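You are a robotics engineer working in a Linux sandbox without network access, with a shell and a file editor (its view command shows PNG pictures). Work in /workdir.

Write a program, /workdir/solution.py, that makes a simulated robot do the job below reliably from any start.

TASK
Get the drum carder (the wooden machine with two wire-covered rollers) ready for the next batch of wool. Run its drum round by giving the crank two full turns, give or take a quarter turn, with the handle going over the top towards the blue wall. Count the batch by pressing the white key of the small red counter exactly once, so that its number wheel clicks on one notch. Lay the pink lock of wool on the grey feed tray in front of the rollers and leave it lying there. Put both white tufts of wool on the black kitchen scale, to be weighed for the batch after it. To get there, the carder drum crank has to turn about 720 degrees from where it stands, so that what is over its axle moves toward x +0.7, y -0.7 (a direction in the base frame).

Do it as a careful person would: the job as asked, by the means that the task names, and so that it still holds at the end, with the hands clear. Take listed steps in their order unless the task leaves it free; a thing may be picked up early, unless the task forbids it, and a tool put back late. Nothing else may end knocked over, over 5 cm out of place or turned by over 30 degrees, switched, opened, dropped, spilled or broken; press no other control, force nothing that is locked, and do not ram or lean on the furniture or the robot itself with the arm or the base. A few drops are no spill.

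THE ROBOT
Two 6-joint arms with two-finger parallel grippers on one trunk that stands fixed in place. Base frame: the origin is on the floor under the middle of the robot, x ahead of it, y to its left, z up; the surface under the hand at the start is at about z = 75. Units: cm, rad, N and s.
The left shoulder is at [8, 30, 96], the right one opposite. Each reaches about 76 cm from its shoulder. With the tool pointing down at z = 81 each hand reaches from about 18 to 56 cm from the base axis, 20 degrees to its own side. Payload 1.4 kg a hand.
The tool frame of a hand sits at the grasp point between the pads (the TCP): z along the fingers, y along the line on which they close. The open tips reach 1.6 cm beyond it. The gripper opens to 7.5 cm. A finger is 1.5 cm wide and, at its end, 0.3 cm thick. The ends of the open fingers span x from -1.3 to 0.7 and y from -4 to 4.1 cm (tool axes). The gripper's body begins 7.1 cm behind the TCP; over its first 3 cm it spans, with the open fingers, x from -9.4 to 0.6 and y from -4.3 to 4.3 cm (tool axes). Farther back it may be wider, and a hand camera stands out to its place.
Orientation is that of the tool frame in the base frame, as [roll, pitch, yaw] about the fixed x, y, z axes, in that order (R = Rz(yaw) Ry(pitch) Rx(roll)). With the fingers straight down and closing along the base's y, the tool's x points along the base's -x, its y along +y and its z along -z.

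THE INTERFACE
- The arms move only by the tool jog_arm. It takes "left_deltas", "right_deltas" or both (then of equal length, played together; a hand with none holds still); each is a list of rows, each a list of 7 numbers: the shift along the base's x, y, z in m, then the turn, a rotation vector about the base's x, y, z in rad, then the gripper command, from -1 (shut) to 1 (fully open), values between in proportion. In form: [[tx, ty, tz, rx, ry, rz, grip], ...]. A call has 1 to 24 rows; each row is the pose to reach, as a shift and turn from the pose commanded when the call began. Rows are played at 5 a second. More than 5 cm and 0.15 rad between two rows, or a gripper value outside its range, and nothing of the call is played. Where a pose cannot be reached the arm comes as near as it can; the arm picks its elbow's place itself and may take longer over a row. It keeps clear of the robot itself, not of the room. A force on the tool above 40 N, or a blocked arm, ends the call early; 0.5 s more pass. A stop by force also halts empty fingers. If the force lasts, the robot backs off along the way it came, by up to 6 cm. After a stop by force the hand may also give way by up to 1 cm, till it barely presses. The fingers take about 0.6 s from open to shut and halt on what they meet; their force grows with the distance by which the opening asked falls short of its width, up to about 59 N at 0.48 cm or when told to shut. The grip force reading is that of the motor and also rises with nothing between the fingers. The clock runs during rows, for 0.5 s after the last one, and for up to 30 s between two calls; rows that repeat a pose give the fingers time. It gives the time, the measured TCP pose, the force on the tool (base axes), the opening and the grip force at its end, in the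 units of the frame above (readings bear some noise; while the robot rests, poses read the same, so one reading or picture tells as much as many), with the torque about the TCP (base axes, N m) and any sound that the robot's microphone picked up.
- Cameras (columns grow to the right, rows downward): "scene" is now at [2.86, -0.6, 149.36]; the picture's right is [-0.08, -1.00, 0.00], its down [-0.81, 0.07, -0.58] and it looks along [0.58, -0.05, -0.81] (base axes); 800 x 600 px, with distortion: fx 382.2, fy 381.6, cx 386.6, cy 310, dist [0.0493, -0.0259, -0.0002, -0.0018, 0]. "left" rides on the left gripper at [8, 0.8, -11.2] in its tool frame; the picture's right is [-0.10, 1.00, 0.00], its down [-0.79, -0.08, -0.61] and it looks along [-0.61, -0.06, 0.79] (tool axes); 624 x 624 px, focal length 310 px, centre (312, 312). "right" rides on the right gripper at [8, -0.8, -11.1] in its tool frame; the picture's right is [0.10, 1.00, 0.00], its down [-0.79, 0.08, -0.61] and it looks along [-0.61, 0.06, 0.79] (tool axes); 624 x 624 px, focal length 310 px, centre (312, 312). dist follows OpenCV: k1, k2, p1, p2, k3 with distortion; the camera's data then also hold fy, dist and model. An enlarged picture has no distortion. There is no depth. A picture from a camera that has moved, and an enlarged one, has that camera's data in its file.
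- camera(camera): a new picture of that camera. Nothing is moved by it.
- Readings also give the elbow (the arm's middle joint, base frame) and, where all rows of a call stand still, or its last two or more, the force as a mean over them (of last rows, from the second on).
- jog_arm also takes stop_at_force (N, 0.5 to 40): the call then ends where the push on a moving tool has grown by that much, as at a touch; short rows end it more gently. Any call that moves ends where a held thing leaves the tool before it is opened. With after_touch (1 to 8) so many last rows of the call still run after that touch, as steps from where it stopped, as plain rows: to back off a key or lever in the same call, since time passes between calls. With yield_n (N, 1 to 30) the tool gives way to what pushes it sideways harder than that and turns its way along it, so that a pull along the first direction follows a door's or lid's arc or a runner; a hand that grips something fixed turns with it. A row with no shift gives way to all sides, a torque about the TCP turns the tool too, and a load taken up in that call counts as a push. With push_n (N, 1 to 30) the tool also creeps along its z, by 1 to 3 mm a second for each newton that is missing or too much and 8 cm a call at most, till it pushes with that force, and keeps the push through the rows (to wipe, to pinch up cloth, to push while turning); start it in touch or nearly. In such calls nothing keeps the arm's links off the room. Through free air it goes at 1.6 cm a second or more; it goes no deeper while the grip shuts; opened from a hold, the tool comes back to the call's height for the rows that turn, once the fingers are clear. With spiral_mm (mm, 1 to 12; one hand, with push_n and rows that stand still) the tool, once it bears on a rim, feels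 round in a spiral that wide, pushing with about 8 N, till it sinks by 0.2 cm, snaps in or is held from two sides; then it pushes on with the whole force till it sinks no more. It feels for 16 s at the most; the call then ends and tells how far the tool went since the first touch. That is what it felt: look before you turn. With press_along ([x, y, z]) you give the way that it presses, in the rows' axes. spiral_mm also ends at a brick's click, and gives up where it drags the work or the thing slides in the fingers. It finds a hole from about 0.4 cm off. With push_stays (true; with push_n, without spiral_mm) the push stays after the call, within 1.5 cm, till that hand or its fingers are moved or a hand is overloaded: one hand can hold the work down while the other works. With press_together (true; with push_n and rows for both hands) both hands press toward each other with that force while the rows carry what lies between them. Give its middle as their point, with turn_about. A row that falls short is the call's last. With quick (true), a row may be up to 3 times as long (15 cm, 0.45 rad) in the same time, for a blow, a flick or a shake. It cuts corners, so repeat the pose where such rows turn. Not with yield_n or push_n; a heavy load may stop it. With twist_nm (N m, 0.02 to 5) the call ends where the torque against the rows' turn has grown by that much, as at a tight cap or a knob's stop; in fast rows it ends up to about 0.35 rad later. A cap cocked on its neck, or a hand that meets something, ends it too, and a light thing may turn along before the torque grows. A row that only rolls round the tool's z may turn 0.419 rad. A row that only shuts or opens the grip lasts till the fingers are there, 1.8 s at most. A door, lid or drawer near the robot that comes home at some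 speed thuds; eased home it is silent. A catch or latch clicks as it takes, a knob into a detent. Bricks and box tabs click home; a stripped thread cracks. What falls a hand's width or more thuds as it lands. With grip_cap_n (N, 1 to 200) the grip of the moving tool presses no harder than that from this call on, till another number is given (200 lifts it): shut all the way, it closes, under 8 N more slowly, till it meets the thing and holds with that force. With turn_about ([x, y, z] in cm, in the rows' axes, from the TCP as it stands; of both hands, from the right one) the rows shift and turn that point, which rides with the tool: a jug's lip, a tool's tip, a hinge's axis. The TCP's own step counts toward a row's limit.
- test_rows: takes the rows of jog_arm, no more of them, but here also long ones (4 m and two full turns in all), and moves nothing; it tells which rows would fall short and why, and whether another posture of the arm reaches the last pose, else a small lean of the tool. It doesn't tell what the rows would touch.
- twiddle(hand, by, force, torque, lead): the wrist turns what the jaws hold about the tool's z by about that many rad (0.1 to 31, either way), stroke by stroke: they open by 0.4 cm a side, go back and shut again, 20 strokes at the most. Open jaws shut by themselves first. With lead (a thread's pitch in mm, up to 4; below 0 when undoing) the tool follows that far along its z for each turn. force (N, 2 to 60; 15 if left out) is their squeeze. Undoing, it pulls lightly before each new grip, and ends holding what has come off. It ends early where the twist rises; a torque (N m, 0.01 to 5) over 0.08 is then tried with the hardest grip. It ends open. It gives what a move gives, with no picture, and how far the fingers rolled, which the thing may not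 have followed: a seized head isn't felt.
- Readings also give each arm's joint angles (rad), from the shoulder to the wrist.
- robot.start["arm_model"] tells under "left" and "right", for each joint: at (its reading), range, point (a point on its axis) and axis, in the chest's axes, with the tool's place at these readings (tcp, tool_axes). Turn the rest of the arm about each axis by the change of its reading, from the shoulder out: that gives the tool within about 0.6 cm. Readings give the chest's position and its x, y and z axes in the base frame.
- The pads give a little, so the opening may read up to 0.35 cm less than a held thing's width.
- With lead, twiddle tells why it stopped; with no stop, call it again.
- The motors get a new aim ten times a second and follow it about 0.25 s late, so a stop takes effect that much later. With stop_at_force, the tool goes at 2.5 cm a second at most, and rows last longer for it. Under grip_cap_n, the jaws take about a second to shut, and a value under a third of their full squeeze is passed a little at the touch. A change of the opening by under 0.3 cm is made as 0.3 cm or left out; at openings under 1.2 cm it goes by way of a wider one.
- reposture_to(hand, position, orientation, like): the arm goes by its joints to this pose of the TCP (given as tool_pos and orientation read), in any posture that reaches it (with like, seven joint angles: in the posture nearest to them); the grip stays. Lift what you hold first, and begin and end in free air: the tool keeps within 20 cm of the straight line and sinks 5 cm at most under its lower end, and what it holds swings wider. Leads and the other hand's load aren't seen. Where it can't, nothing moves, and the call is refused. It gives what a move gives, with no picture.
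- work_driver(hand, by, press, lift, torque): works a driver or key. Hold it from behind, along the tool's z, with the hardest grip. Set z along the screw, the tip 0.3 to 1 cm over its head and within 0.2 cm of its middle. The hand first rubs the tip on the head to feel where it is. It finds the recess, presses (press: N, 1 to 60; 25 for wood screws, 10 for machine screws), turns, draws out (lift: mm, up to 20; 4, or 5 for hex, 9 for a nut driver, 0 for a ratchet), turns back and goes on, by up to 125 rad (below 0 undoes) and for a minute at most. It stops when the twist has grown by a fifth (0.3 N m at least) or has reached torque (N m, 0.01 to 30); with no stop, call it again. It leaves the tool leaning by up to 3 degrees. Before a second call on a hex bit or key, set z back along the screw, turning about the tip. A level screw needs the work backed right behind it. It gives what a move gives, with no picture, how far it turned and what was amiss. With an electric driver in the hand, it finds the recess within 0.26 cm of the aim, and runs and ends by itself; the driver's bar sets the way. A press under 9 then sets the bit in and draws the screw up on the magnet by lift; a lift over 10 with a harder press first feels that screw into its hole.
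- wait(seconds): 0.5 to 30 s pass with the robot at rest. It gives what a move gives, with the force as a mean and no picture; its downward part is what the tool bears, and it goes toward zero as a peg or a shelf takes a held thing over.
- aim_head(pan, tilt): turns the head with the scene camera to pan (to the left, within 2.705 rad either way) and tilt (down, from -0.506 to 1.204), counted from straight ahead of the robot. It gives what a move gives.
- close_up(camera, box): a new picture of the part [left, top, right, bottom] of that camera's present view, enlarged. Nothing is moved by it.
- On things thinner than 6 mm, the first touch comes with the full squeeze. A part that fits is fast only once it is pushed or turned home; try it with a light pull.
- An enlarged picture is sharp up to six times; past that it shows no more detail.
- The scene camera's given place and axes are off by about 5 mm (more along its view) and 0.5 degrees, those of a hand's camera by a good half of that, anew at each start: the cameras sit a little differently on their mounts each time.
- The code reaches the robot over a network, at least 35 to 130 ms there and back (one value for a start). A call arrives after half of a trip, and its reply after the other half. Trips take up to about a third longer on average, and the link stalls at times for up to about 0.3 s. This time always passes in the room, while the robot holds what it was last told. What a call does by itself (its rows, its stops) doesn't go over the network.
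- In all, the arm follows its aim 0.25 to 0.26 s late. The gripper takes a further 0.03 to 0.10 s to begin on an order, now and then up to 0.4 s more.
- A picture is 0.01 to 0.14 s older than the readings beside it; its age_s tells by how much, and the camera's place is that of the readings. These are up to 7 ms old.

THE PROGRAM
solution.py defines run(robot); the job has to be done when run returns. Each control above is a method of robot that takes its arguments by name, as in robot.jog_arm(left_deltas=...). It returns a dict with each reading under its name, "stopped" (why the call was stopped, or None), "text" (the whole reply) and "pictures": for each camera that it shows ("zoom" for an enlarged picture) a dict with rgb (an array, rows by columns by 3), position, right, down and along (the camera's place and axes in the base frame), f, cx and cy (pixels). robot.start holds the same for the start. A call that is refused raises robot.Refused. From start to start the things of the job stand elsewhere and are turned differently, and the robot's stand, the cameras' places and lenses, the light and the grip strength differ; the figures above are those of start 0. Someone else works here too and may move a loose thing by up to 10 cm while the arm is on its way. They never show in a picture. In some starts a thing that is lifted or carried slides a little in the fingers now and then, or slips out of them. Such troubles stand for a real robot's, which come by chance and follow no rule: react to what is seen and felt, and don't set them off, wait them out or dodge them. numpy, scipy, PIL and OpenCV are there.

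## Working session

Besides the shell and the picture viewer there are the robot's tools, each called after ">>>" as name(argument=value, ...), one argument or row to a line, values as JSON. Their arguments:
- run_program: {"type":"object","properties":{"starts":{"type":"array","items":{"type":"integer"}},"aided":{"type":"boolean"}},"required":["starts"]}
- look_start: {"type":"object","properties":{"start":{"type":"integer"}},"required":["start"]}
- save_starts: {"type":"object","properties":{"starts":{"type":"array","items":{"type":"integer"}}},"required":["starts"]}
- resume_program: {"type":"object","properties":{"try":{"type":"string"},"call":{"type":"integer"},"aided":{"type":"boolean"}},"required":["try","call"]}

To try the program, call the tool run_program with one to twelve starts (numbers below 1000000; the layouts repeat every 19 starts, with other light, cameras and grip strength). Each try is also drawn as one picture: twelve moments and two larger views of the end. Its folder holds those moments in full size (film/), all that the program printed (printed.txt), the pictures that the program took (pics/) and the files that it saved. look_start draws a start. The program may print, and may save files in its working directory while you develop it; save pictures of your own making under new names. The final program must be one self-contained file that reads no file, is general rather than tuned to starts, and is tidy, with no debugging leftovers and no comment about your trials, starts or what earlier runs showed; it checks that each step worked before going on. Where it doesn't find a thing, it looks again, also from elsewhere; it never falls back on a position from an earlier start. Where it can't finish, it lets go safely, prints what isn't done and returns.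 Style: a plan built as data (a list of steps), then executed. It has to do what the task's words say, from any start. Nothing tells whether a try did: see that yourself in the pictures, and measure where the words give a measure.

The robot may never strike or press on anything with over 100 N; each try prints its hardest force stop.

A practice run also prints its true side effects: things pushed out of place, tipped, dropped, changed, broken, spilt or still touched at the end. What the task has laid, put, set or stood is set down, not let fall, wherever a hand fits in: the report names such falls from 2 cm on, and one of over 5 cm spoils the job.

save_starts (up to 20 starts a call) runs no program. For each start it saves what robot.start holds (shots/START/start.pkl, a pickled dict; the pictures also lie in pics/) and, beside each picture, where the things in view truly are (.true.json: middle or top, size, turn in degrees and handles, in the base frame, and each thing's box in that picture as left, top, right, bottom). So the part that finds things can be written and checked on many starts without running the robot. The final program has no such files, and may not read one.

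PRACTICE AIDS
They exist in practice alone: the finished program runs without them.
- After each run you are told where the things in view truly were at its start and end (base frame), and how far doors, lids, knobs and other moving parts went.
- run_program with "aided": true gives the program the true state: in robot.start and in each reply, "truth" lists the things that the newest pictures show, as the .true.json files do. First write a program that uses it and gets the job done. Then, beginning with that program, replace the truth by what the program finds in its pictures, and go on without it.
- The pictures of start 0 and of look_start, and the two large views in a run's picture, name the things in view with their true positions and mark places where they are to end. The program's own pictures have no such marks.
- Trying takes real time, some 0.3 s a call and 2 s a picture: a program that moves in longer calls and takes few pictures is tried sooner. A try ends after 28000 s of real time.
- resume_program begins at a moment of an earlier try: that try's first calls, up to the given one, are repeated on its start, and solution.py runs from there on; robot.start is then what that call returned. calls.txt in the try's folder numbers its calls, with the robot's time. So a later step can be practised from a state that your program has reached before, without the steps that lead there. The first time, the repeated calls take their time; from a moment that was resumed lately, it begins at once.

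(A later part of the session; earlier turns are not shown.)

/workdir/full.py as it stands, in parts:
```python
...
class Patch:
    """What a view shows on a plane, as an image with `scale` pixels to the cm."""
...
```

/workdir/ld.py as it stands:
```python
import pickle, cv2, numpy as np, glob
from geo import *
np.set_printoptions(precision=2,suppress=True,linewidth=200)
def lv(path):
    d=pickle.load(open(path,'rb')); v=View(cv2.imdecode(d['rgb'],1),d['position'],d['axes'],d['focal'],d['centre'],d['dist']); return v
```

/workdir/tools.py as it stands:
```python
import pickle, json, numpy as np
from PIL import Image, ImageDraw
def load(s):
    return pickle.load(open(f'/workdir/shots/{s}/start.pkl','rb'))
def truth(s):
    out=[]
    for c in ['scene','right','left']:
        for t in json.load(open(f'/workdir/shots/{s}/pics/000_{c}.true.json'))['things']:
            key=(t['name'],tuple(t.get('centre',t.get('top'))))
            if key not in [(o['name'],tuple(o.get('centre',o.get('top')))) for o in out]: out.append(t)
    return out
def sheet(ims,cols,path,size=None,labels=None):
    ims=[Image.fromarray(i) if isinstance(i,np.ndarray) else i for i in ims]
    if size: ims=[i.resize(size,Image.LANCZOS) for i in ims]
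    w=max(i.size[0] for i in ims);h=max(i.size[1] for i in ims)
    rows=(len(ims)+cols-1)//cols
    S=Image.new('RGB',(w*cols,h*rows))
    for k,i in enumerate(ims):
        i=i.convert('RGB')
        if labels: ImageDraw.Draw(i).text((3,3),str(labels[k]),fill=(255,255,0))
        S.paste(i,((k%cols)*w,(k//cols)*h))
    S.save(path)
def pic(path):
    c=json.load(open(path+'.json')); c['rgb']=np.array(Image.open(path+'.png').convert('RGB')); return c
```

>>> run_program(
  starts=[4,7,12,20,21,22],
  aided=true,
)

```text
start 4: the program ran to its end; ended at 329 s after 278 calls; force stops 0; side effects: none; picture: runs/021_start4/film.png
truly, at the start (base frame, cm): carder drum crank middle [79.5, -20.2, 85.8], turned to 0.0 degrees (shut 0.0, open 360.0); counter key middle [29.8, -15.4, 80.7], slid to -0.0 (shut 0.0, open 0.5); lock of wool middle [36.4, 10.3, 76.0], turned -135.0 degrees; feed tray of the carder top [63.8, -4.4, 78.0], turned -135.0 degrees; lock of wool middle [40.5, 4.3, 76.0], turned 49.0 degrees; kitchen scale pan top [45.1, -33.8, 76.8], turned -135.0 degrees; wisp of wool middle [38.0, -9.1, 76.1], turned -47.0 degrees; number wheel middle [31.1, -13.6, 77.7], turned to -0.0 degrees (shut 0.0, open 360.0); row counter middle [31.1, -14.1, 77.5], turned -135.0 degrees; kitchen scale tare button middle [33.9, -30.3, 76.9], slid to -0.0 (shut 0.0, open 0.2); sponge middle [29.0, -2.1, 76.6]; kitchen scale middle [43.8, -32.5, 75.9], turned -135.0 degrees; sanding block middle [48.8, 17.7, 76.5], turned -45.0 degrees; index card middle [23.7, -42.1, 75.0], turned -135.0 degrees; wire drum brush middle [47.0, 3.2, 76.1], turned -135.0 degrees; ink pad middle [34.6, -51.6, 75.8], turned -135.0 degrees
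truly, at the end (base frame, cm): carder drum crank middle [79.5, -20.2, 85.8], turned to 706.2 degrees (shut 0.0, open 360.0); counter key middle [29.8, -15.4, 80.7], slid to -0.0 (shut 0.0, open 0.5); lock of wool middle [63.0, -5.7, 79.0], turned -136.0 degrees; feed tray of the carder top [63.8, -4.4, 78.0], turned -135.0 degrees; lock of wool middle [39.5, -29.1, 77.8], turned 43.0 degrees; kitchen scale pan top [45.1, -33.8, 76.8], turned -135.0 degrees; wisp of wool middle [47.4, -35.4, 77.9], turned 43.0 degrees; cone of yarn middle [21.6, -56.2, 80.9], turned -135.0 degrees; index card middle [23.7, -42.1, 75.0], turned -135.0 degrees; ink pad middle [34.6, -51.6, 75.8], turned -135.0 degrees; rubber stamp middle [30.4, -64.3, 78.9], turned -135.0 degrees; kitchen scale tare button middle [33.9, -30.3, 76.9], slid to -0.0 (shut 0.0, open 0.2); measuring jug middle [45.3, -62.2, 82.2], turned -115.0 degrees; weaving comb middle [19.1, -67.2, 75.5], turned -135.0 degrees; kitchen scale middle [43.8, -32.5, 75.9], turned -135.0 degrees; sanding block middle [48.8, 17.7, 76.5], turned -45.0 degrees
truly, parts that move: carder drum crank turns from 0 (shut) to 360 (open) degrees: 0 at the start, 0 to 709.3 on the way, 706.2 at the end; counter key slides from 0 (shut) to 5 (open) mm: -0 at the start, -0 to 5 on the way, -0 at the end; number wheel turns from 0 (shut) to 360 (open) degrees: -0 at the start, -0 to 35.7 on the way, 35.7 at the end; kitchen scale tare button slides from 0 (shut) to 2 (open) mm: -0 at the start, -0 to -0 on the way, -0 at the end; winder crank turns from 0 (shut) to 360 (open) degrees: 0 at the start, 0 to 0 on the way, 0 at the end; mister trigger turns from 0 (shut) to 20 (open) degrees: -0 at the start, -0 to -0 on the way, -0 at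 the end; carder feed roller turns from 0 (shut) to 360 (open) degrees: 0 at the start, 0 to 141.9 on the way, 141.2 at the end; top notions cabinet drawer slides from 0 (shut) to 315 (open) mm: 0 at the start, 0 to 0 on the way, 0 at the end
turn the crank two full turns: stopped in row 3 (right hand): the arm was blocked (hand on something outside); the commanded pose is now the measured one
All steps are done.

start 7: the program ran to its end; ended at 292 s after 259 calls; force stops 0; side effects: none; picture: runs/021_start7/film.png
truly, at the start (base frame, cm): carder drum crank middle [79.5, -27.3, 85.8], turned to 0.0 degrees (shut 0.0, open 360.0); counter key middle [29.8, -22.5, 80.7], slid to -0.0 (shut 0.0, open 0.5); lock of wool middle [37.5, 4.9, 76.0], turned -150.0 degrees; feed tray of the carder top [63.8, -11.5, 78.0], turned -135.0 degrees; lock of wool middle [40.3, -0.7, 76.0], turned -135.0 degrees; kitchen scale pan top [45.1, -40.9, 76.8], turned -135.0 degrees; wisp of wool middle [39.6, -14.7, 76.1], turned 116.0 degrees; number wheel middle [31.1, -20.6, 77.7], turned to -0.0 degrees (shut 0.0, open 360.0); row counter middle [31.1, -21.2, 77.5], turned -135.0 degrees; kitchen scale tare button middle [33.9, -37.4, 76.9], slid to -0.0 (shut 0.0, open 0.2); sponge middle [29.0, -9.2, 76.6]; kitchen scale middle [43.8, -39.6, 75.9], turned -135.0 degrees; index card middle [23.7, -49.1, 75.0], turned -135.0 degrees; sanding block middle [48.8, 10.6, 76.5], turned -45.0 degrees; wire drum brush middle [47.0, -3.9, 76.1], turned -135.0 degrees; ink pad middle [34.6, -58.7, 75.8], turned -135.0 degrees
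truly, at the end (base frame, cm): carder drum crank middle [79.5, -27.3, 85.8], turned to 716.6 degrees (shut 0.0, open 360.0); counter key middle [29.8, -22.5, 80.7], slid to -0.0 (shut 0.0, open 0.5); lock of wool middle [62.6, -12.7, 79.0], turned -142.0 degrees; feed tray of the carder top [63.8, -11.5, 78.0], turned -135.0 degrees; lock of wool middle [40.3, -35.9, 77.8], turned -135.0 degrees; kitchen scale pan top [45.1, -40.9, 76.8], turned -135.0 degrees; wisp of wool middle [46.7, -42.8, 77.9], turned 44.0 degrees; index card middle [23.7, -49.1, 75.0], turned -135.0 degrees; cone of yarn middle [21.6, -63.3, 80.9], turned -135.0 degrees; kitchen scale tare button middle [33.9, -37.4, 76.9], slid to -0.0 (shut 0.0, open 0.2); ink pad middle [34.6, -58.7, 75.8], turned -135.0 degrees; kitchen scale middle [43.8, -39.6, 75.9], turned -135.0 degrees; rubber stamp middle [30.4, -71.4, 78.9], turned -135.0 degrees; measuring jug middle [45.3, -69.3, 82.2], turned -115.0 degrees; weaving comb middle [19.1, -74.2, 75.5], turned -135.0 degrees; row counter middle [31.1, -21.2, 77.5], turned -135.0 degrees
truly, parts that move: carder drum crank turns from 0 (shut) to 360 (open) degrees: 0 at the start, -0.2 to 717.2 on the way, 716.6 at the end; counter key slides from 0 (shut) to 5 (open) mm: -0 at the start, -0 to 5 on the way, -0 at the end; number wheel turns from 0 (shut) to 360 (open) degrees: -0 at the start, -0 to 35.7 on the way, 35.7 at the end; kitchen scale tare button slides from 0 (shut) to 2 (open) mm: -0 at the start, -0 to -0 on the way, -0 at the end; mister trigger turns from 0 (shut) to 20 (open) degrees: -0 at the start, -0 to -0 on the way, -0 at the end; carder feed roller turns from 0 (shut) to 360 (open) degrees: 0 at the start, 0 to 143.4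 on the way, 143.3 at the end; top notions cabinet drawer slides from 0 (shut) to 315 (open) mm: 0 at the start, 0 to 0 on the way, 0 at the end; second notions cabinet drawer slides from 0 (shut) to 315 (open) mm: 0 at the start, 0 to 0 on the way, 0 at the end
All steps are done.

start 12: the program ran to its end; ended at 277 s after 243 calls; force stops 0; side effects: none; picture: runs/021_start12/film.png
truly, at the start (base frame, cm): carder drum crank middle [75.9, -30.8, 85.8], turned to 0.0 degrees (shut 0.0, open 360.0); counter key middle [26.3, -26.0, 80.7], slid to -0.0 (shut 0.0, open 0.5); lock of wool middle [32.7, -1.6, 76.0], turned -140.0 degrees; feed tray of the carder top [60.2, -15.0, 78.0], turned -135.0 degrees; lock of wool middle [39.2, -2.8, 76.0], turned 41.0 degrees; kitchen scale pan top [41.6, -44.4, 76.8], turned -135.0 degrees; wisp of wool middle [38.3, -20.0, 76.1], turned 138.0 degrees; number wheel middle [27.6, -24.2, 77.7], turned to -0.0 degrees (shut 0.0, open 360.0); row counter middle [27.6, -24.7, 77.5], turned -135.0 degrees; kitchen scale tare button middle [30.3, -40.9, 76.9], slid to -0.0 (shut 0.0, open 0.2); sponge middle [25.5, -12.7, 76.6]; kitchen scale middle [40.3, -43.1, 75.9], turned -135.0 degrees; wire drum brush middle [43.5, -7.4, 76.1], turned -135.0 degrees; index card middle [20.2, -52.7, 75.0], turned -135.0 degrees; sanding block middle [45.3, 7.1, 76.5], turned -45.0 degrees; ink pad middle [31.1, -62.2, 75.8], turned -135.0 degrees
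truly, at the end (base frame, cm): carder drum crank middle [75.9, -30.8, 85.8], turned to 717.0 degrees (shut 0.0, open 360.0); counter key middle [26.3, -26.0, 80.7], slid to -0.0 (shut 0.0, open 0.5); lock of wool middle [60.4, -15.6, 79.0], turned -141.0 degrees; feed tray of the carder top [60.2, -15.0, 78.0], turned -135.0 degrees; lock of wool middle [37.1, -39.2, 77.8], turned -137.0 degrees; kitchen scale pan top [41.6, -44.4, 76.8], turned -135.0 degrees; wisp of wool middle [42.6, -46.8, 77.9], turned 46.0 degrees; kitchen scale tare button middle [30.3, -40.9, 76.9], slid to -0.0 (shut 0.0, open 0.2); index card middle [20.2, -52.7, 75.0], turned -135.0 degrees; ink pad middle [31.1, -62.2, 75.8], turned -135.0 degrees; cone of yarn middle [18.0, -66.8, 80.9], turned -135.0 degrees; kitchen scale middle [40.3, -43.1, 75.9], turned -135.0 degrees; row counter middle [27.6, -24.8, 77.5], turned -135.0 degrees; number wheel middle [27.6, -24.2, 77.7], turned to 35.7 degrees (shut 0.0, open 360.0); measuring jug middle [41.7, -72.8, 82.2], turned -115.0 degrees; rubber stamp middle [26.9, -75.0, 78.9], turned -135.0 degrees
truly, parts that move: carder drum crank turns from 0 (shut) to 360 (open) degrees: 0 at the start, -0.1 to 717.7 on the way, 717 at the end; counter key slides from 0 (shut) to 5 (open) mm: -0 at the start, -0 to 5 on the way, -0 at the end; number wheel turns from 0 (shut) to 360 (open) degrees: -0 at the start, -0 to 35.7 on the way, 35.7 at the end; kitchen scale tare button slides from 0 (shut) to 2 (open) mm: -0 at the start, -0 to -0 on the way, -0 at the end; mister trigger turns from 0 (shut) to 20 (open) degrees: -0 at the start, -0 to -0 on the way, -0 at the end; carder feed roller turns from 0 (shut) to 360 (open) degrees: 0 at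 the start, 0 to 143.5 on the way, 143.4 at the end; top notions cabinet drawer slides from 0 (shut) to 315 (open) mm: 0 at the start, 0 to 0 on the way, 0 at the end; second notions cabinet drawer slides from 0 (shut) to 315 (open) mm: 0 at the start, 0 to 0 on the way, 0 at the end
All steps are done.

start 20: the program ran to its end; ended at 382 s after 318 calls; force stops 0; side effects: none; picture: runs/021_start20/film.png
truly, at the start (base frame, cm): carder drum crank middle [79.5, -20.2, 85.8], turned to 0.0 degrees (shut 0.0, open 360.0); counter key middle [29.8, -15.4, 80.7], slid to -0.0 (shut 0.0, open 0.5); lock of wool middle [36.4, 10.3, 76.0], turned -135.0 degrees; feed tray of the carder top [63.8, -4.4, 78.0], turned -135.0 degrees; lock of wool middle [40.3, 6.4, 76.0], turned -135.0 degrees; kitchen scale pan top [45.1, -33.8, 76.8], turned -135.0 degrees; wisp of wool middle [38.7, -9.7, 76.1], turned 144.0 degrees; kitchen scale tare button middle [33.9, -30.3, 76.9], slid to -0.0 (shut 0.0, open 0.2); row counter middle [31.1, -14.1, 77.5], turned -135.0 degrees; number wheel middle [31.1, -13.6, 77.7], turned to -0.0 degrees (shut 0.0, open 360.0); index card middle [23.7, -42.1, 75.0], turned -135.0 degrees; kitchen scale middle [43.8, -32.5, 75.9], turned -135.0 degrees; sanding block middle [48.8, 17.7, 76.5], turned -45.0 degrees; ink pad middle [34.6, -51.6, 75.8], turned -135.0 degrees; cone of yarn middle [21.6, -56.2, 80.9], turned -135.0 degrees; sponge middle [29.0, -2.1, 76.6]
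truly, at the end (base frame, cm): carder drum crank middle [79.5, -20.2, 85.8], turned to 712.8 degrees (shut 0.0, open 360.0); counter key middle [29.8, -15.4, 80.7], slid to -0.0 (shut 0.0, open 0.5); lock of wool middle [63.2, -5.0, 79.0], turned -143.0 degrees; feed tray of the carder top [63.8, -4.4, 78.0], turned -135.0 degrees; lock of wool middle [42.7, -32.3, 77.8], turned -137.0 degrees; kitchen scale pan top [45.1, -33.8, 76.8], turned -135.0 degrees; wisp of wool middle [48.0, -37.1, 77.9], turned -145.0 degrees; cone of yarn middle [21.6, -56.2, 80.9], turned -135.0 degrees; index card middle [23.7, -42.1, 75.0], turned -135.0 degrees; ink pad middle [34.6, -51.6, 75.8], turned -135.0 degrees; rubber stamp middle [30.4, -64.3, 78.9], turned -135.0 degrees; kitchen scale tare button middle [33.9, -30.3, 76.9], slid to -0.0 (shut 0.0, open 0.2); measuring jug middle [45.3, -62.2, 82.2], turned -115.0 degrees; weaving comb middle [19.1, -67.2, 75.5], turned -135.0 degrees; kitchen scale middle [43.8, -32.5, 75.9], turned -135.0 degrees; sanding block middle [48.8, 17.7, 76.5], turned -45.0 degrees
truly, parts that move: carder drum crank turns from 0 (shut) to 360 (open) degrees: 0 at the start, -0.2 to 713.5 on the way, 712.8 at the end; counter key slides from 0 (shut) to 5 (open) mm: -0 at the start, -0 to 5 on the way, -0 at the end; kitchen scale tare button slides from 0 (shut) to 2 (open) mm: -0 at the start, -0 to -0 on the way, -0 at the end; number wheel turns from 0 (shut) to 360 (open) degrees: -0 at the start, -0 to 35.7 on the way, 35.7 at the end; mister trigger turns from 0 (shut) to 20 (open) degrees: -0 at the start, -0 to -0 on the way, -0 at the end; carder feed roller turns from 0 (shut) to 360 (open) degrees: 0 at the start, 0 to 142.7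 on the way, 142.6 at the end; top notions cabinet drawer slides from 0 (shut) to 315 (open) mm: 0 at the start, 0 to 0 on the way, 0 at the end; second notions cabinet drawer slides from 0 (shut) to 315 (open) mm: 0 at the start, 0 to 0 on the way, 0 at the end
lay the pink lock on the feed tray: the pink lock is not to be seen
lay the pink lock on the feed tray: the pink lock is not to be seen
All steps are done.

start 21: the program ran to its end; ended at 313 s after 278 calls; force stops 0; side effects: none; picture: runs/021_start21/film.png
truly, at the start (base frame, cm): carder drum crank middle [79.5, -20.2, 85.8], turned to 0.0 degrees (shut 0.0, open 360.0); counter key middle [29.8, -15.4, 80.7], slid to -0.0 (shut 0.0, open 0.5); lock of wool middle [36.4, 10.3, 76.0], turned -135.0 degrees; feed tray of the carder top [63.8, -4.4, 78.0], turned -135.0 degrees; lock of wool middle [40.3, 6.4, 76.0], turned -135.0 degrees; kitchen scale pan top [45.1, -33.8, 76.8], turned -135.0 degrees; wisp of wool middle [37.5, -7.8, 76.1], turned 27.0 degrees; kitchen scale tare button middle [33.9, -30.3, 76.9], slid to -0.0 (shut 0.0, open 0.2); number wheel middle [31.1, -13.6, 77.7], turned to -0.0 degrees (shut 0.0, open 360.0); row counter middle [31.1, -14.1, 77.5], turned -135.0 degrees; index card middle [23.7, -42.1, 75.0], turned -135.0 degrees; kitchen scale middle [43.8, -32.5, 75.9], turned -135.0 degrees; sanding block middle [48.8, 17.7, 76.5], turned -45.0 degrees; ink pad middle [34.6, -51.6, 75.8], turned -135.0 degrees; cone of yarn middle [21.6, -56.2, 80.9], turned -135.0 degrees; sponge middle [29.0, -2.1, 76.6]
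truly, at the end (base frame, cm): carder drum crank middle [79.5, -20.2, 85.8], turned to 719.4 degrees (shut 0.0, open 360.0); counter key middle [29.8, -15.4, 80.7], slid to -0.0 (shut 0.0, open 0.5); lock of wool middle [61.9, -5.3, 79.0], turned -143.0 degrees; feed tray of the carder top [63.8, -4.4, 78.0], turned -135.0 degrees; lock of wool middle [42.5, -31.8, 77.8], turned -136.0 degrees; kitchen scale pan top [45.1, -33.8, 76.8], turned -135.0 degrees; wisp of wool middle [46.4, -37.3, 77.9], turned 37.0 degrees; cone of yarn middle [21.6, -56.2, 80.9], turned -135.0 degrees; index card middle [23.7, -42.1, 75.0], turned -135.0 degrees; ink pad middle [34.6, -51.6, 75.8], turned -135.0 degrees; rubber stamp middle [30.4, -64.3, 78.9], turned -135.0 degrees; weaving comb middle [19.1, -67.2, 75.5], turned -135.0 degrees; measuring jug middle [45.3, -62.2, 82.2], turned -115.0 degrees; kitchen scale tare button middle [33.9, -30.3, 76.9], slid to -0.0 (shut 0.0, open 0.2); stirring stick middle [22.1, -71.9, 123.5], turned -135.0 degrees; winder spindle middle [7.4, -75.3, 83.8], turned to 0.0 degrees (shut 0.0, open 360.0)
truly, parts that move: carder drum crank turns from 0 (shut) to 360 (open) degrees: 0 at the start, -0.1 to 719.7 on the way, 719.4 at the end; counter key slides from 0 (shut) to 5 (open) mm: -0 at the start, -0 to 4.9 on the way, -0 at the end; kitchen scale tare button slides from 0 (shut) to 2 (open) mm: -0 at the start, -0 to -0 on the way, -0 at the end; number wheel turns from 0 (shut) to 360 (open) degrees: -0 at the start, -0 to 35.9 on the way, 35.9 at the end; winder crank turns from 0 (shut) to 360 (open) degrees: 0 at the start, 0 to 0 on the way, 0 at the end; mister trigger turns from 0 (shut) to 20 (open) degrees: -0 at the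 start, -0 to -0 on the way, -0 at the end; carder feed roller turns from 0 (shut) to 360 (open) degrees: 0 at the start, 0 to 143.9 on the way, 143.9 at the end; winder spindle turns from 0 (shut) to 360 (open) degrees: 0 at the start, 0 to 0 on the way, 0 at the end
turn the crank two full turns: stopped in row 3 (right hand): the arm was blocked (hand on something outside); the commanded pose is now the measured one
All steps are done.

start 22: the program ran to its end; ended at 312 s after 287 calls; force stops 0; side effects: none; picture: runs/021_start22/film.png
truly, at the start (base frame, cm): carder drum crank middle [79.5, -20.2, 85.8], turned to 0.0 degrees (shut 0.0, open 360.0); counter key middle [29.8, -15.4, 80.7], slid to -0.0 (shut 0.0, open 0.5); lock of wool middle [36.6, 11.0, 76.0], turned 35.0 degrees; feed tray of the carder top [63.8, -4.4, 78.0], turned -135.0 degrees; lock of wool middle [43.3, 7.8, 76.0], turned -137.0 degrees; kitchen scale pan top [45.1, -33.8, 76.8], turned -135.0 degrees; wisp of wool middle [39.3, -9.1, 76.1], turned 42.0 degrees; number wheel middle [31.1, -13.6, 77.7], turned to -0.0 degrees (shut 0.0, open 360.0); row counter middle [31.1, -14.1, 77.5], turned -135.0 degrees; kitchen scale tare button middle [33.9, -30.3, 76.9], slid to -0.0 (shut 0.0, open 0.2); sponge middle [29.0, -2.1, 76.6]; kitchen scale middle [43.8, -32.5, 75.9], turned -135.0 degrees; sanding block middle [48.8, 17.7, 76.5], turned -45.0 degrees; index card middle [23.7, -42.1, 75.0], turned -135.0 degrees; wire drum brush middle [47.0, 3.2, 76.1], turned -135.0 degrees; ink pad middle [34.6, -51.6, 75.8], turned -135.0 degrees
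truly, at the end (base frame, cm): carder drum crank middle [79.5, -20.2, 85.8], turned to 715.5 degrees (shut 0.0, open 360.0); counter key middle [29.8, -15.4, 80.7], slid to -0.0 (shut 0.0, open 0.5); lock of wool middle [63.1, -5.4, 79.0], turned 44.0 degrees; feed tray of the carder top [63.8, -4.4, 78.0], turned -135.0 degrees; lock of wool middle [39.9, -29.0, 77.8], turned -134.0 degrees; kitchen scale pan top [45.1, -33.8, 76.8], turned -135.0 degrees; wisp of wool middle [45.4, -36.6, 77.9], turned 47.0 degrees; cone of yarn middle [21.6, -56.2, 80.9], turned -135.0 degrees; index card middle [23.7, -42.1, 75.0], turned -135.0 degrees; ink pad middle [34.6, -51.6, 75.8], turned -135.0 degrees; rubber stamp middle [30.4, -64.3, 78.9], turned -135.0 degrees; kitchen scale tare button middle [33.9, -30.3, 76.9], slid to -0.0 (shut 0.0, open 0.2); measuring jug middle [45.3, -62.2, 82.2], turned -115.0 degrees; weaving comb middle [19.1, -67.2, 75.5], turned -135.0 degrees; kitchen scale middle [43.8, -32.5, 75.9], turned -135.0 degrees; water beaker middle [36.8, -73.5, 79.7], turned -135.0 degrees
truly, parts that move: carder drum crank turns from 0 (shut) to 360 (open) degrees: 0 at the start, -0.1 to 716.2 on the way, 715.5 at the end; counter key slides from 0 (shut) to 5 (open) mm: -0 at the start, -0 to 5 on the way, -0 at the end; number wheel turns from 0 (shut) to 360 (open) degrees: -0 at the start, -0 to 35.8 on the way, 35.8 at the end; kitchen scale tare button slides from 0 (shut) to 2 (open) mm: -0 at the start, -0 to -0 on the way, -0 at the end; mister trigger turns from 0 (shut) to 20 (open) degrees: -0 at the start, -0 to -0 on the way, -0 at the end; carder feed roller turns from 0 (shut) to 360 (open) degrees: 0 at the start, 0 to 143.2 on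 the way, 143.1 at the end; top notions cabinet drawer slides from 0 (shut) to 315 (open) mm: 0 at the start, 0 to 0 on the way, 0 at the end; second notions cabinet drawer slides from 0 (shut) to 315 (open) mm: 0 at the start, 0 to 0 on the way, 0 at the end
press the counter's key once: the counter's key is not where it was
press the counter's key once: the counter's key is not where it was
press the counter's key once: the counter's key is not where it was
All steps are done.
```

```bash
cd /workdir && for s in 4 20 22; do echo "=== $s"; grep -v "^[0-9]*>" runs/021_start$s/trace.txt | grep -v "^press\|^creep" | cut -c1-200; done
```

```text
=== 4
calib [ 0.4  0.5 -2.8] [ 1.  4. -3.  6.  2. -5.]
handle 1.0 [-0.   0.  -0.1] 0.34
calib [-0.   0.3  0.3] [ 2.  3. -3.  7.  2. -5.]
handle 1.0 [-0.   0.  -0.1] 0.4
STOP stopped in row 3 (right hand): the arm was blocked (hand on something outside); the comman [ 62.  -25.9  82.3] [0.1, -0.1, -1.2]
TROUBLE turn the crank two full turns stopped in row 3 (right hand): the arm was blocked (hand on something outside); the commanded pose is now the measured one [([36.4, 10.3, 76.0], 0), ([40.5, 4.3, 
calib [ 0.7 -0.2  0.4] [ 1.  3. -4.  9.  2. -5.]
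handle -114.0 [ 0.1 -0.1  0.1] 0.36
calib [-0.1  0.3  0.1] [ 1.  2. -4.  9.  2. -5.]
handle -114.0 [ 0.1 -0.1  0.1] 0.32
STOP stopped in row 7 (right hand): the arm was blocked (hand on something outside); the comman [ 64.7 -28.1  91.7] [-0.6, -0.4, 0.3]
calib [-0.3  0.  -1.1] [ 2.  4. -3.  6.  2. -5.]
handle -13.0 [ 0.  -0.  -0.2] 0.37
calib [ 0.5 -0.3  0.6] [-0.  4. -4.  7.  1. -5.]
key (array([0., 0., 0.]), 0.09)
calib [ 0.1 -0.1  0. ] [-0.  4. -4.  7.  1. -5.]
key (array([-0.1,  0. ,  0. ]), 0.11)
tufts [36.6 -8.2 76. ] 138 p0.02 s0.81 [39.6  5.3 76. ] 54 p0.00 s0.74 [35.6 11.3 76. ] 48 p0.16 s0.68
pose the wool [35.3 11.  77.1] [ 0.3  0.4 -0.9] crowd 0.0
calib [ 0.2 -0.6  0. ] [-1.  4. -4.  8.  1. -6.]
near [ 0.1 -0.2  0. ] -6 s0.40
pose the wool [35.4 10.9 77.1] [ 0.4  0.3 -0.9] crowd 0.0
calib [ 0.4 -0.1  0.3] [-1.  4. -5.  8.  1. -7.]
near [-0.4 -0.4  0. ] 0 s0.32
shut 1.93 [-0.1 -0.3  0. ] [([36.4, 10.3, 76.0], 1), ([40.5, 4.3, 76.0], 0), ([38.0, -9.1, 76.1], 0)]
pose the place for the wool [61.4 -5.4 80.1] [ 0.5  0.4 -0.8] crowd 0.0
calib [-0.5  1.8  0.2] [ 0.  4. -5.  8.  1. -5.]
down 1.93 [-1.3, 0.3, 1.7] [([62.9, -5.8, 79.7], 9), ([40.5, 4.3, 76.0], 0), ([38.0, -9.1, 76.1], 0)]
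tufts [61.8 -5.2 79. ] 42 p0.14 s0.38 [36.6 -8.2 76. ] 138 p0.01 s0.81 [39.3  5.1 76. ] 54 p0.00 s0.68
tufts [61.8 -5.2 79. ] 42 p0.14 s0.38 [36.6 -8.2 76. ] 138 p0.01 s0.81 [39.3  5.1 76. ] 54 p0.00 s0.68
pose the wool [36.5 -8.1 77. ] [ 0.1 -0.1 -1. ] crowd 0.2
calib [ 0.2 -0.2 -0.2] [ 0.  4. -6.  8.  1. -5.]
near [ 0.1 -0.2  0. ] 0 s0.70
pose the wool [36.6 -8.3 77. ] [ 0.1 -0.1 -1. ] crowd 0.2
calib [ 0.1 -0.3  0.3] [-0.  4. -5.  8.  1. -5.]
near [0.1 0.1 0. ] 0 s0.74
shut 2.12 [-0.1 -0.1 -0.1] [([63.0, -5.7, 79.0], 0), ([40.5, 4.3, 76.0], 0), ([37.9, -9.2, 76.2], 0)]
pose the place for the wool [ 45.9 -35.4  78.5] [ 0.1  0.1 -1. ] crowd 0.0
calib [-0.4  1.9 -0.2] [ 2.  3. -3.  7.  1. -3.]
down 2.12 [2.2, 0.3, 1.7] [([63.0, -5.7, 79.0], 0), ([40.5, 4.3, 76.0], 0), ([47.7, -35.5, 78.0], 0)]
tufts [61.8 -5.2 79. ] 42 p0.13 s0.38 [ 46.1 -34.5  77.8] 42 p0.00 s0.61 [39.3  5.1 76. ] 54 p0.00 s0.67
tufts [61.8 -5.2 79. ] 42 p0.13 s0.38 [ 46.1 -34.5  77.8] 42 p0.00 s0.61 [39.3  5.1 76. ] 54 p0.00 s0.67
pose the wool [39.3  5.  77. ] [ 0.1  0.1 -1. ] crowd 0.0
calib [ 2.1 -1.6 -0.1] [-1.  6. -9. 10.  1. -6.]
near [0.1 0.1 0. ] -5 s0.53
pose the wool [39.3  5.1 77. ] [ 0.1  0.1 -1. ] crowd 0.0
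calib [-0.1 -0.4  0.1] [-1.  5. -7. 10.  1. -6.]
near [0.3 0.3 0. ] 0 s0.57
shut 1.89 [-0.2 -0.   0.2] [([63.0, -5.7, 79.0], 0), ([40.0, 4.4, 76.0], 1), ([47.4, -35.4, 77.9], 0)]
pose the place for the wool [ 38.7 -28.7  78.8] [ 0.1  0.1 -1. ] crowd 0.0
calib [-1.1  1.6 -0.9] [ 2.  3. -3.  6.  1. -4.]
down 1.89 [-1.3, -0.2, 5.6] [([63.0, -5.7, 79.0], 0), ([40.2, -29.4, 77.9], 2), ([47.4, -35.4, 77.9], 0)]
tufts [61.8 -5.2 79. ] 42 p0.13 s0.38 [ 46.1 -34.5  77.8] 42 p0.00 s0.61 [ 38.9 -28.   77.8] 48 p0.01 s0.53
=== 20
calib [-0.4 -0.6  1.1] [-0. -2.  1.  1.  1.  1.]
handle 1.0 [ 0.  -0.   0.3] 0.37
calib [ 0.   0.3 -0.3] [-0. -2.  1.  0.  0.  1.]
handle 1.0 [ 0.  -0.   0.3] 0.42
calib [ 0.  -0.3  0.2] [-0. -2.  0.  1.  1.  1.]
handle -6.0 [-0.   0.   0.3] 0.39
calib [-0.   0.1 -0.5] [ 1. -2.  2. -1.  2.  2.]
key (array([0.1, 0. , 0. ]), 0.09)
calib [-0. -0. -0.] [ 1. -2.  2. -1.  2.  2.]
key (array([0., 0., 0.]), 0.08)
tufts [38.8 -9.2 76. ] 150 p0.00 s0.75 [40.6  6.8 76. ] 48 p0.00 s0.73 [36.6 11.1 76. ] 48 p0.13 s0.61
pose the wool [36.3 10.8 77.1] [ 0.3  0.4 -0.9] crowd 0.0
calib [-0.4 -0.2 -0.9] [ 1. -2.  3. -2.  3.  1.]
near [-0.2 -0.4  0. ] 0 s0.09
pose the wool [36.1 10.4 77.1] [ 0.3  0.4 -0.9] crowd 0.0
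calib [-0.1 -0.  -0.2] [ 1. -2.  4. -3.  2.  1.]
near [ 0.1 -0.2  0. ] -6 s0.13
shut 1.98 [ 0.1  0.2 -0.1] [([35.9, 10.3, 76.0], 0), ([40.3, 6.4, 76.0], 0), ([38.7, -9.7, 76.1], 0)]
pose the place for the wool [63.7 -5.1 80.4] [ 0.6  0.5 -0.7] crowd 0.0
calib [ 0.4 -0.5  0.3] [ 0. -1.  2. -1.  1.  1.]
down 1.98 [-5.6, -2.6, 4.8] [([63.8, -5.2, 80.1], 16), ([40.3, 6.4, 76.0], 0), ([38.7, -9.7, 76.1], 0)]
tufts [63.7 -4.3 79. ] 42 p0.08 s0.28 [38.6 -8.9 76. ] 156 p0.00 s0.73 [40.6  6.8 76. ] 54 p0.00 s0.62
not seen the pink lock
calib [-0.5 -0.   0.1] [ 1. -3.  5. -3.  3.  2.]
tufts
not seen the pink lock
calib [0.6 0.3 1. ] [ 1. -2.  1. -1.  2.  2.]
tufts [39.1 -9.2 76. ] 156 p0.00 s0.14
not seen the pink lock
calib [ 0.1 -0.2  0.2] [ 0. -2.  1. -1.  2.  1.]
tufts
not seen the pink lock
tufts [38.6 -8.9 76. ] 150 p0.00 s0.75 [40.6  6.8 76. ] 54 p0.00 s0.69
not seen the pink lock
tufts [63.4 -4.3 79. ] 42 p0.08 s0.27 [40.3  6.6 76. ] 48 p0.00 s0.70 [38.6 -9.2 76. ] 150 p0.00 s0.70
not seen the pink lock
TROUBLE lay the pink lock on the feed tray the pink lock is not to be seen [([63.2, -5.0, 79.0], 0), ([40.3, 6.4, 76.0], 0), ([38.7, -9.7, 76.1], 0)]
tufts [63.4 -4.3 79. ] 42 p0.08 s0.27 [40.3  6.6 76. ] 48 p0.00 s0.70 [38.6 -9.2 76. ] 150 p0.00 s0.70
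not seen the pink lock
calib [-0.7 -0.2 -1. ] [ 1. -3.  6. -3.  3.  2.]
tufts
not seen the pink lock
calib [0.7 0.3 1.1] [ 1. -2.  2. -1.  2.  1.]
tufts
not seen the pink lock
calib [ 0.2 -0.3  0.3] [ 0. -2.  1. -1.  2.  1.]
tufts
not seen the pink lock
tufts [63.7 -4.1 79. ] 42 p0.08 s0.28 [38.6 -8.9 76. ] 150 p0.00 s0.74 [40.3  6.6 76. ] 54 p0.00 s0.70
not seen the pink lock
tufts [63.4 -4.3 79. ] 42 p0.08 s0.18 [40.1  6.3 76. ] 48 p0.00 s0.73 [38.6 -9.2 76. ] 150 p0.00 s0.68
not seen the pink lock
TROUBLE lay the pink lock on the feed tray the pink lock is not to be seen [([63.2, -5.0, 79.0], 0), ([40.3, 6.4, 76.0], 0), ([38.7, -9.7, 76.1], 0)]
tufts [63.4 -4.3 79. ] 42 p0.08 s0.18 [40.1  6.3 76. ] 48 p0.00 s0.73 [38.6 -9.2 76. ] 150 p0.00 s0.68
not seen the pink lock
calib [-0.7 -0.  -1.1] [ 1. -3.  5. -3.  3.  2.]
tufts
not seen the pink lock
calib [0.6 0.3 1. ] [ 1. -2.  2. -1.  2.  1.]
tufts [38.8 -9.2 76. ] 156 p0.00 s0.15
not seen the pink lock
calib [ 0.2 -0.3  0.3] [ 0. -2.  1. -1.  2.  1.]
tufts
not seen the pink lock
tufts [63.9 -4.1 79. ] 48 p0.09 s0.20 [38.6 -8.9 76. ] 150 p0.00 s0.75 [40.6  6.8 76. ] 54 p0.00 s0.69
tufts [63.9 -4.1 79. ] 48 p0.09 s0.20 [38.6 -8.9 76. ] 150 p0.00 s0.75 [40.6  6.8 76. ] 54 p0.00 s0.69
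pose the wool [38.5 -8.9 77. ] [ 0.1 -0.  -1. ] crowd 0.2
calib [-0.5  1.  -0.5] [ 2. -2.  2. -2.  2.  3.]
near [ 0.3 -0.2  0. ] 0 s0.57
pose the wool [38.9 -9.  77. ] [ 0.1 -0.  -1. ] crowd 0.2
calib [ 0.  -0.  -0.1] [ 2. -2.  2. -2.  2.  3.]
near [0.3 0.1 0. ] 5 s0.64
shut 2.23 [ 0.1  0.1 -0. ] [([63.2, -5.0, 79.0], 0), ([40.3, 6.4, 76.0], 0), ([38.9, -9.1, 76.2], 0)]
pose the place for the wool [ 47.8 -35.6  78.6] [ 0.1  0.1 -1. ] crowd 0.0
calib [ 0.4 -1.3  0.3] [ 0. -0. -1.  0.  2.  1.]
down 2.24 [-5.9, 0.3, 8.0] [([63.2, -5.0, 79.0], 0), ([40.3, 6.4, 76.0], 0), ([46.9, -35.4, 77.9], 0)]
tufts [63.7 -4.3 79. ] 42 p0.09 s0.27 [ 47.1 -34.6  77.8] 48 p0.00 s0.59 [40.3  6.6 76. ] 42 p0.00 s0.61
tufts [63.7 -4.3 79. ] 42 p0.09 s0.27 [ 47.1 -34.6  77.8] 48 p0.00 s0.59 [40.3  6.6 76. ] 42 p0.00 s0.61
pose the wool [40.2  6.4 77.1] [ 0.2  0.2 -1. ] crowd 0.0
calib [-1.1 -0.3 -0.7] [ 1. -3.  5. -3.  3.  2.]
near [0.1 0.3 0. ] 6 s0.23
pose the wool [40.3  6.8 77.1] [ 0.2  0.2 -1. ] crowd 0.0
calib [-0.  -0.  -0.1] [ 1. -3.  5. -3.  3.  1.]
near [0.3 0.3 0. ] 0 s0.26
shut 2.04 [ 0.3  0.  -0.1] [([63.2, -5.0, 79.0], 0), ([40.0, 6.5, 76.0], 0), ([46.1, -35.1, 77.9], 0)]
pose the place for the wool [ 43.8 -32.   78.6] [ 0.2  0.2 -1. ] crowd 0.0
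calib [ 1.3 -0.8  1. ] [-0. -1. -0. -0.  2.  1.]
down 2.04 [-4.7, -0.6, 6.6] [([63.2, -5.0, 79.0], 0), ([42.6, -32.1, 77.8], 0), ([46.1, -35.1, 77.9], 0)]
tufts [63.7 -4.3 79. ] 42 p0.09 s0.27 [ 43.4 -32.2  77.8] 48 p0.00 s0.64 [ 49.1 -36.7  77.8] 36 p0.00 s0.57
=== 22
calib [-0.6  0.6 -1.4] [ 1.  0.  1.  2. -0. -1.]
handle -1.0 [ 0.  -0.  -0.2] 0.37
calib [-0.1  0.1  0. ] [ 1.  0.  1.  1. -0. -1.]
handle -1.0 [ 0.  -0.  -0.2] 0.41
calib [ 0.1 -0.1 -0.1] [ 1.  1.  1.  1. -0. -1.]
handle -5.0 [ 0.  -0.  -0.2] 0.4
calib [0.6 0.  0.9] [-0.  1. -1.  3. -2. -2.]
key None
TROUBLE press the counter's key once the counter's key is not where it was [([36.6, 11.0, 76.0], 0), ([43.3, 7.8, 76.0], 0), ([39.3, -9.1, 76.1], 0)]
calib [-0.1  0.1 -0. ] [-0.  1. -1.  3. -2. -1.]
key None
TROUBLE press the counter's key once the counter's key is not where it was [([36.6, 11.0, 76.0], 0), ([43.3, 7.8, 76.0], 0), ([39.3, -9.1, 76.1], 0)]
calib [ 0. -0.  0.] [-0.  1. -1.  3. -2. -1.]
key None
TROUBLE press the counter's key once the counter's key is not where it was [([36.6, 11.0, 76.0], 0), ([43.3, 7.8, 76.0], 0), ([39.3, -9.1, 76.1], 0)]
calib [ 0. -0.  0.] [-0.  1. -1.  3. -2. -2.]
key (array([0. , 0.1, 0. ]), 0.03)
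calib [-0.1 -0.   0.1] [-0.  1. -1.  3. -2. -1.]
key (array([ 0. , -0.1,  0. ]), 0.04)
tufts [42.6  8.8 76. ] 48 p-0.01 s0.82 [38.6 -7.7 76. ] 36 p0.00 s0.67 [36.1 12.1 76. ] 36 p0.22 s0.45
pose the wool [35.8 11.8 77.1] [ 0.4  0.3 -0.9] crowd 0.0
calib [ 0.1 -0.3 -0.2] [-0.  1. -1.  4. -2. -2.]
near [0.1 0.1 0. ] -6 s0.33
pose the wool [35.8 12.  77.1] [ 0.4  0.2 -0.9] crowd 0.0
calib [0. 0. 0.] [-0.  1. -1.  4. -2. -2.]
near [-0.2  0.1  0. ] -5 s0.38
shut 2.04 [0.1 0.3 0.2] [([36.5, 11.1, 76.0], 1), ([43.3, 7.8, 76.0], 0), ([39.3, -9.1, 76.1], 0)]
pose the place for the wool [61.9 -4.6 80.5] [ 0.5  0.4 -0.7] crowd 0.0
calib [-0.3  0.2 -0.1] [-0.  0.  0.  2. -1. -1.]
down 2.02 [5.1, 2.1, 2.7] [([63.0, -5.5, 79.7], 10), ([43.3, 7.8, 76.0], 0), ([39.3, -9.1, 76.1], 0)]
tufts [61.2 -4.9 79. ] 42 p0.25 s0.39 [42.6  8.8 76. ] 48 p-0.01 s0.74 [38.6 -7.7 76. ] 36 p0.00 s0.65
tufts [61.2 -4.9 79. ] 42 p0.25 s0.39 [42.6  8.8 76. ] 48 p-0.01 s0.74 [38.6 -7.7 76. ] 36 p0.00 s0.65
pose the wool [38.5 -7.7 77. ] [ 0.1  0.1 -1. ] crowd 0.0
calib [0.4 0.1 0.3] [-0.  1. -2.  4. -2. -2.]
near [0.3 0.3 0. ] 6 s0.45
pose the wool [38.9 -7.4 77. ] [ 0.1  0.1 -1. ] crowd 0.0
calib [-0.  -0.1  0.1] [-0.  1. -2.  4. -2. -2.]
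near [-0.2  0.1  0. ] -6 s0.46
shut 2.18 [-0.   0.1  0.1] [([63.1, -5.4, 79.0], 0), ([43.3, 7.8, 76.0], 0), ([38.6, -8.9, 76.1], 0)]
pose the place for the wool [ 45.8 -34.9  78.7] [ 0.1  0.1 -1. ] crowd 0.0
calib [-0.4  1.  -0.2] [ 1. -0.  0.  3. -2. -0.]
down 2.18 [-2.7, 0.6, 2.0] [([63.1, -5.4, 79.0], 0), ([43.3, 7.8, 76.0], 0), ([45.9, -36.8, 78.0], 1)]
tufts [61.2 -4.9 79. ] 42 p0.25 s0.39 [ 44.4 -35.2  77.8] 42 p-0.00 s0.69 [42.6  8.8 76. ] 48 p-0.01 s0.72
tufts [61.2 -4.9 79. ] 42 p0.25 s0.39 [ 44.4 -35.2  77.8] 42 p-0.00 s0.69 [42.6  8.8 76. ] 48 p-0.01 s0.72
pose the wool [42.4  8.6 77.1] [ 0.2  0.3 -0.9] crowd 0.0
calib [ 1.3 -0.9 -0.1] [-1.  1. -2.  4. -2. -2.]
near [-0.2 -0.2  0. ] 0 s0.37
pose the wool [42.2  8.5 77.1] [ 0.2  0.3 -0.9] crowd 0.0
calib [-0.  -0.   0.1] [-1.  1. -2.  4. -2. -2.]
near [0.3 0.3 0. ] 0 s0.46
shut 1.97 [-0.   0.1  0. ] [([63.1, -5.4, 79.0], 0), ([43.0, 8.1, 76.0], 0), ([45.4, -36.6, 77.9], 0)]
pose the place for the wool [ 38.7 -28.3  78.7] [ 0.2  0.2 -0.9] crowd 0.0
calib [-0.7  0.9 -0.3] [ 1.  0. -0.  3. -2. -1.]
down 1.97 [0.1, -1.2, 1.5] [([63.1, -5.4, 79.0], 0), ([39.9, -29.0, 77.8], 0), ([45.4, -36.6, 77.9], 0)]
tufts [61.2 -4.9 79. ] 42 p0.25 s0.39 [ 38.6 -28.1  77.8] 48 p-0.01 s0.73 [ 44.4 -35.1  77.8] 42 p-0.00 s0.71 [ 35.9 -25.1  77.8] 54 p-0.03 s0.13
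```

```bash
cd /workdir && ls runs/021_start20/*.pkl | xargs -n1 basename | tr '\n' ' '; echo; ls runs/021_start22/*.pkl | xargs -n1 basename | tr '\n' ' '; cat > e6.py <<'E'
from ld import *
from tools import sheet
import sys
L=[lv(f'runs/021_start20/{n}.pkl').rgb for n in ('v11_hand','v12_hand','v15_hand','v16_hand')]
s=lv('runs/021_start20/v14_survey.pkl')
L.append(Patch(s,[50,-10,78],26,12).rgb)
L+=[lv(f'runs/021_start22/{n}.pkl').rgb for n in ('v06_hand','v07_key')]
L.append(lv(sorted(glob.glob('runs/021_start22/*key.pkl'))[-1]).rgb)
sheet(L,4,'o.png',(480,480))
E
python e6.py
```

```text
v01_survey.pkl v02_hand.pkl v03_hand.pkl v04_hand.pkl v05_survey.pkl v06_hand.pkl v07_key.pkl v08_hand.pkl v09_key.pkl v10_survey.pkl v11_hand.pkl v12_hand.pkl v13_hand.pkl v14_survey.pkl v15_hand.pkl v16_hand.pkl v17_hand.pkl v18_survey.pkl v19_survey.pkl v20_hand.pkl v21_hand.pkl v22_hand.pkl v23_survey.pkl v24_survey.pkl v25_hand.pkl v26_hand.pkl v27_hand.pkl v28_survey.pkl v29_hand.pkl v30_hand.pkl v31_hand.pkl v32_survey.pkl v33_hand.pkl v34_hand.pkl v35_hand.pkl v36_survey.pkl 
v01_survey.pkl v02_hand.pkl v03_hand.pkl v04_hand.pkl v05_survey.pkl v06_hand.pkl v07_key.pkl v08_survey.pkl v09_hand.pkl v10_key.pkl v11_survey.pkl v12_hand.pkl v13_key.pkl v14_survey.pkl v15_hand.pkl v16_key.pkl v17_hand.pkl v18_key.pkl v19_survey.pkl v20_hand.pkl v21_hand.pkl v22_hand.pkl v23_survey.pkl v24_hand.pkl v25_hand.pkl v26_hand.pkl v27_survey.pkl v28_hand.pkl v29_hand.pkl v30_hand.pkl v31_survey.pkl 
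```

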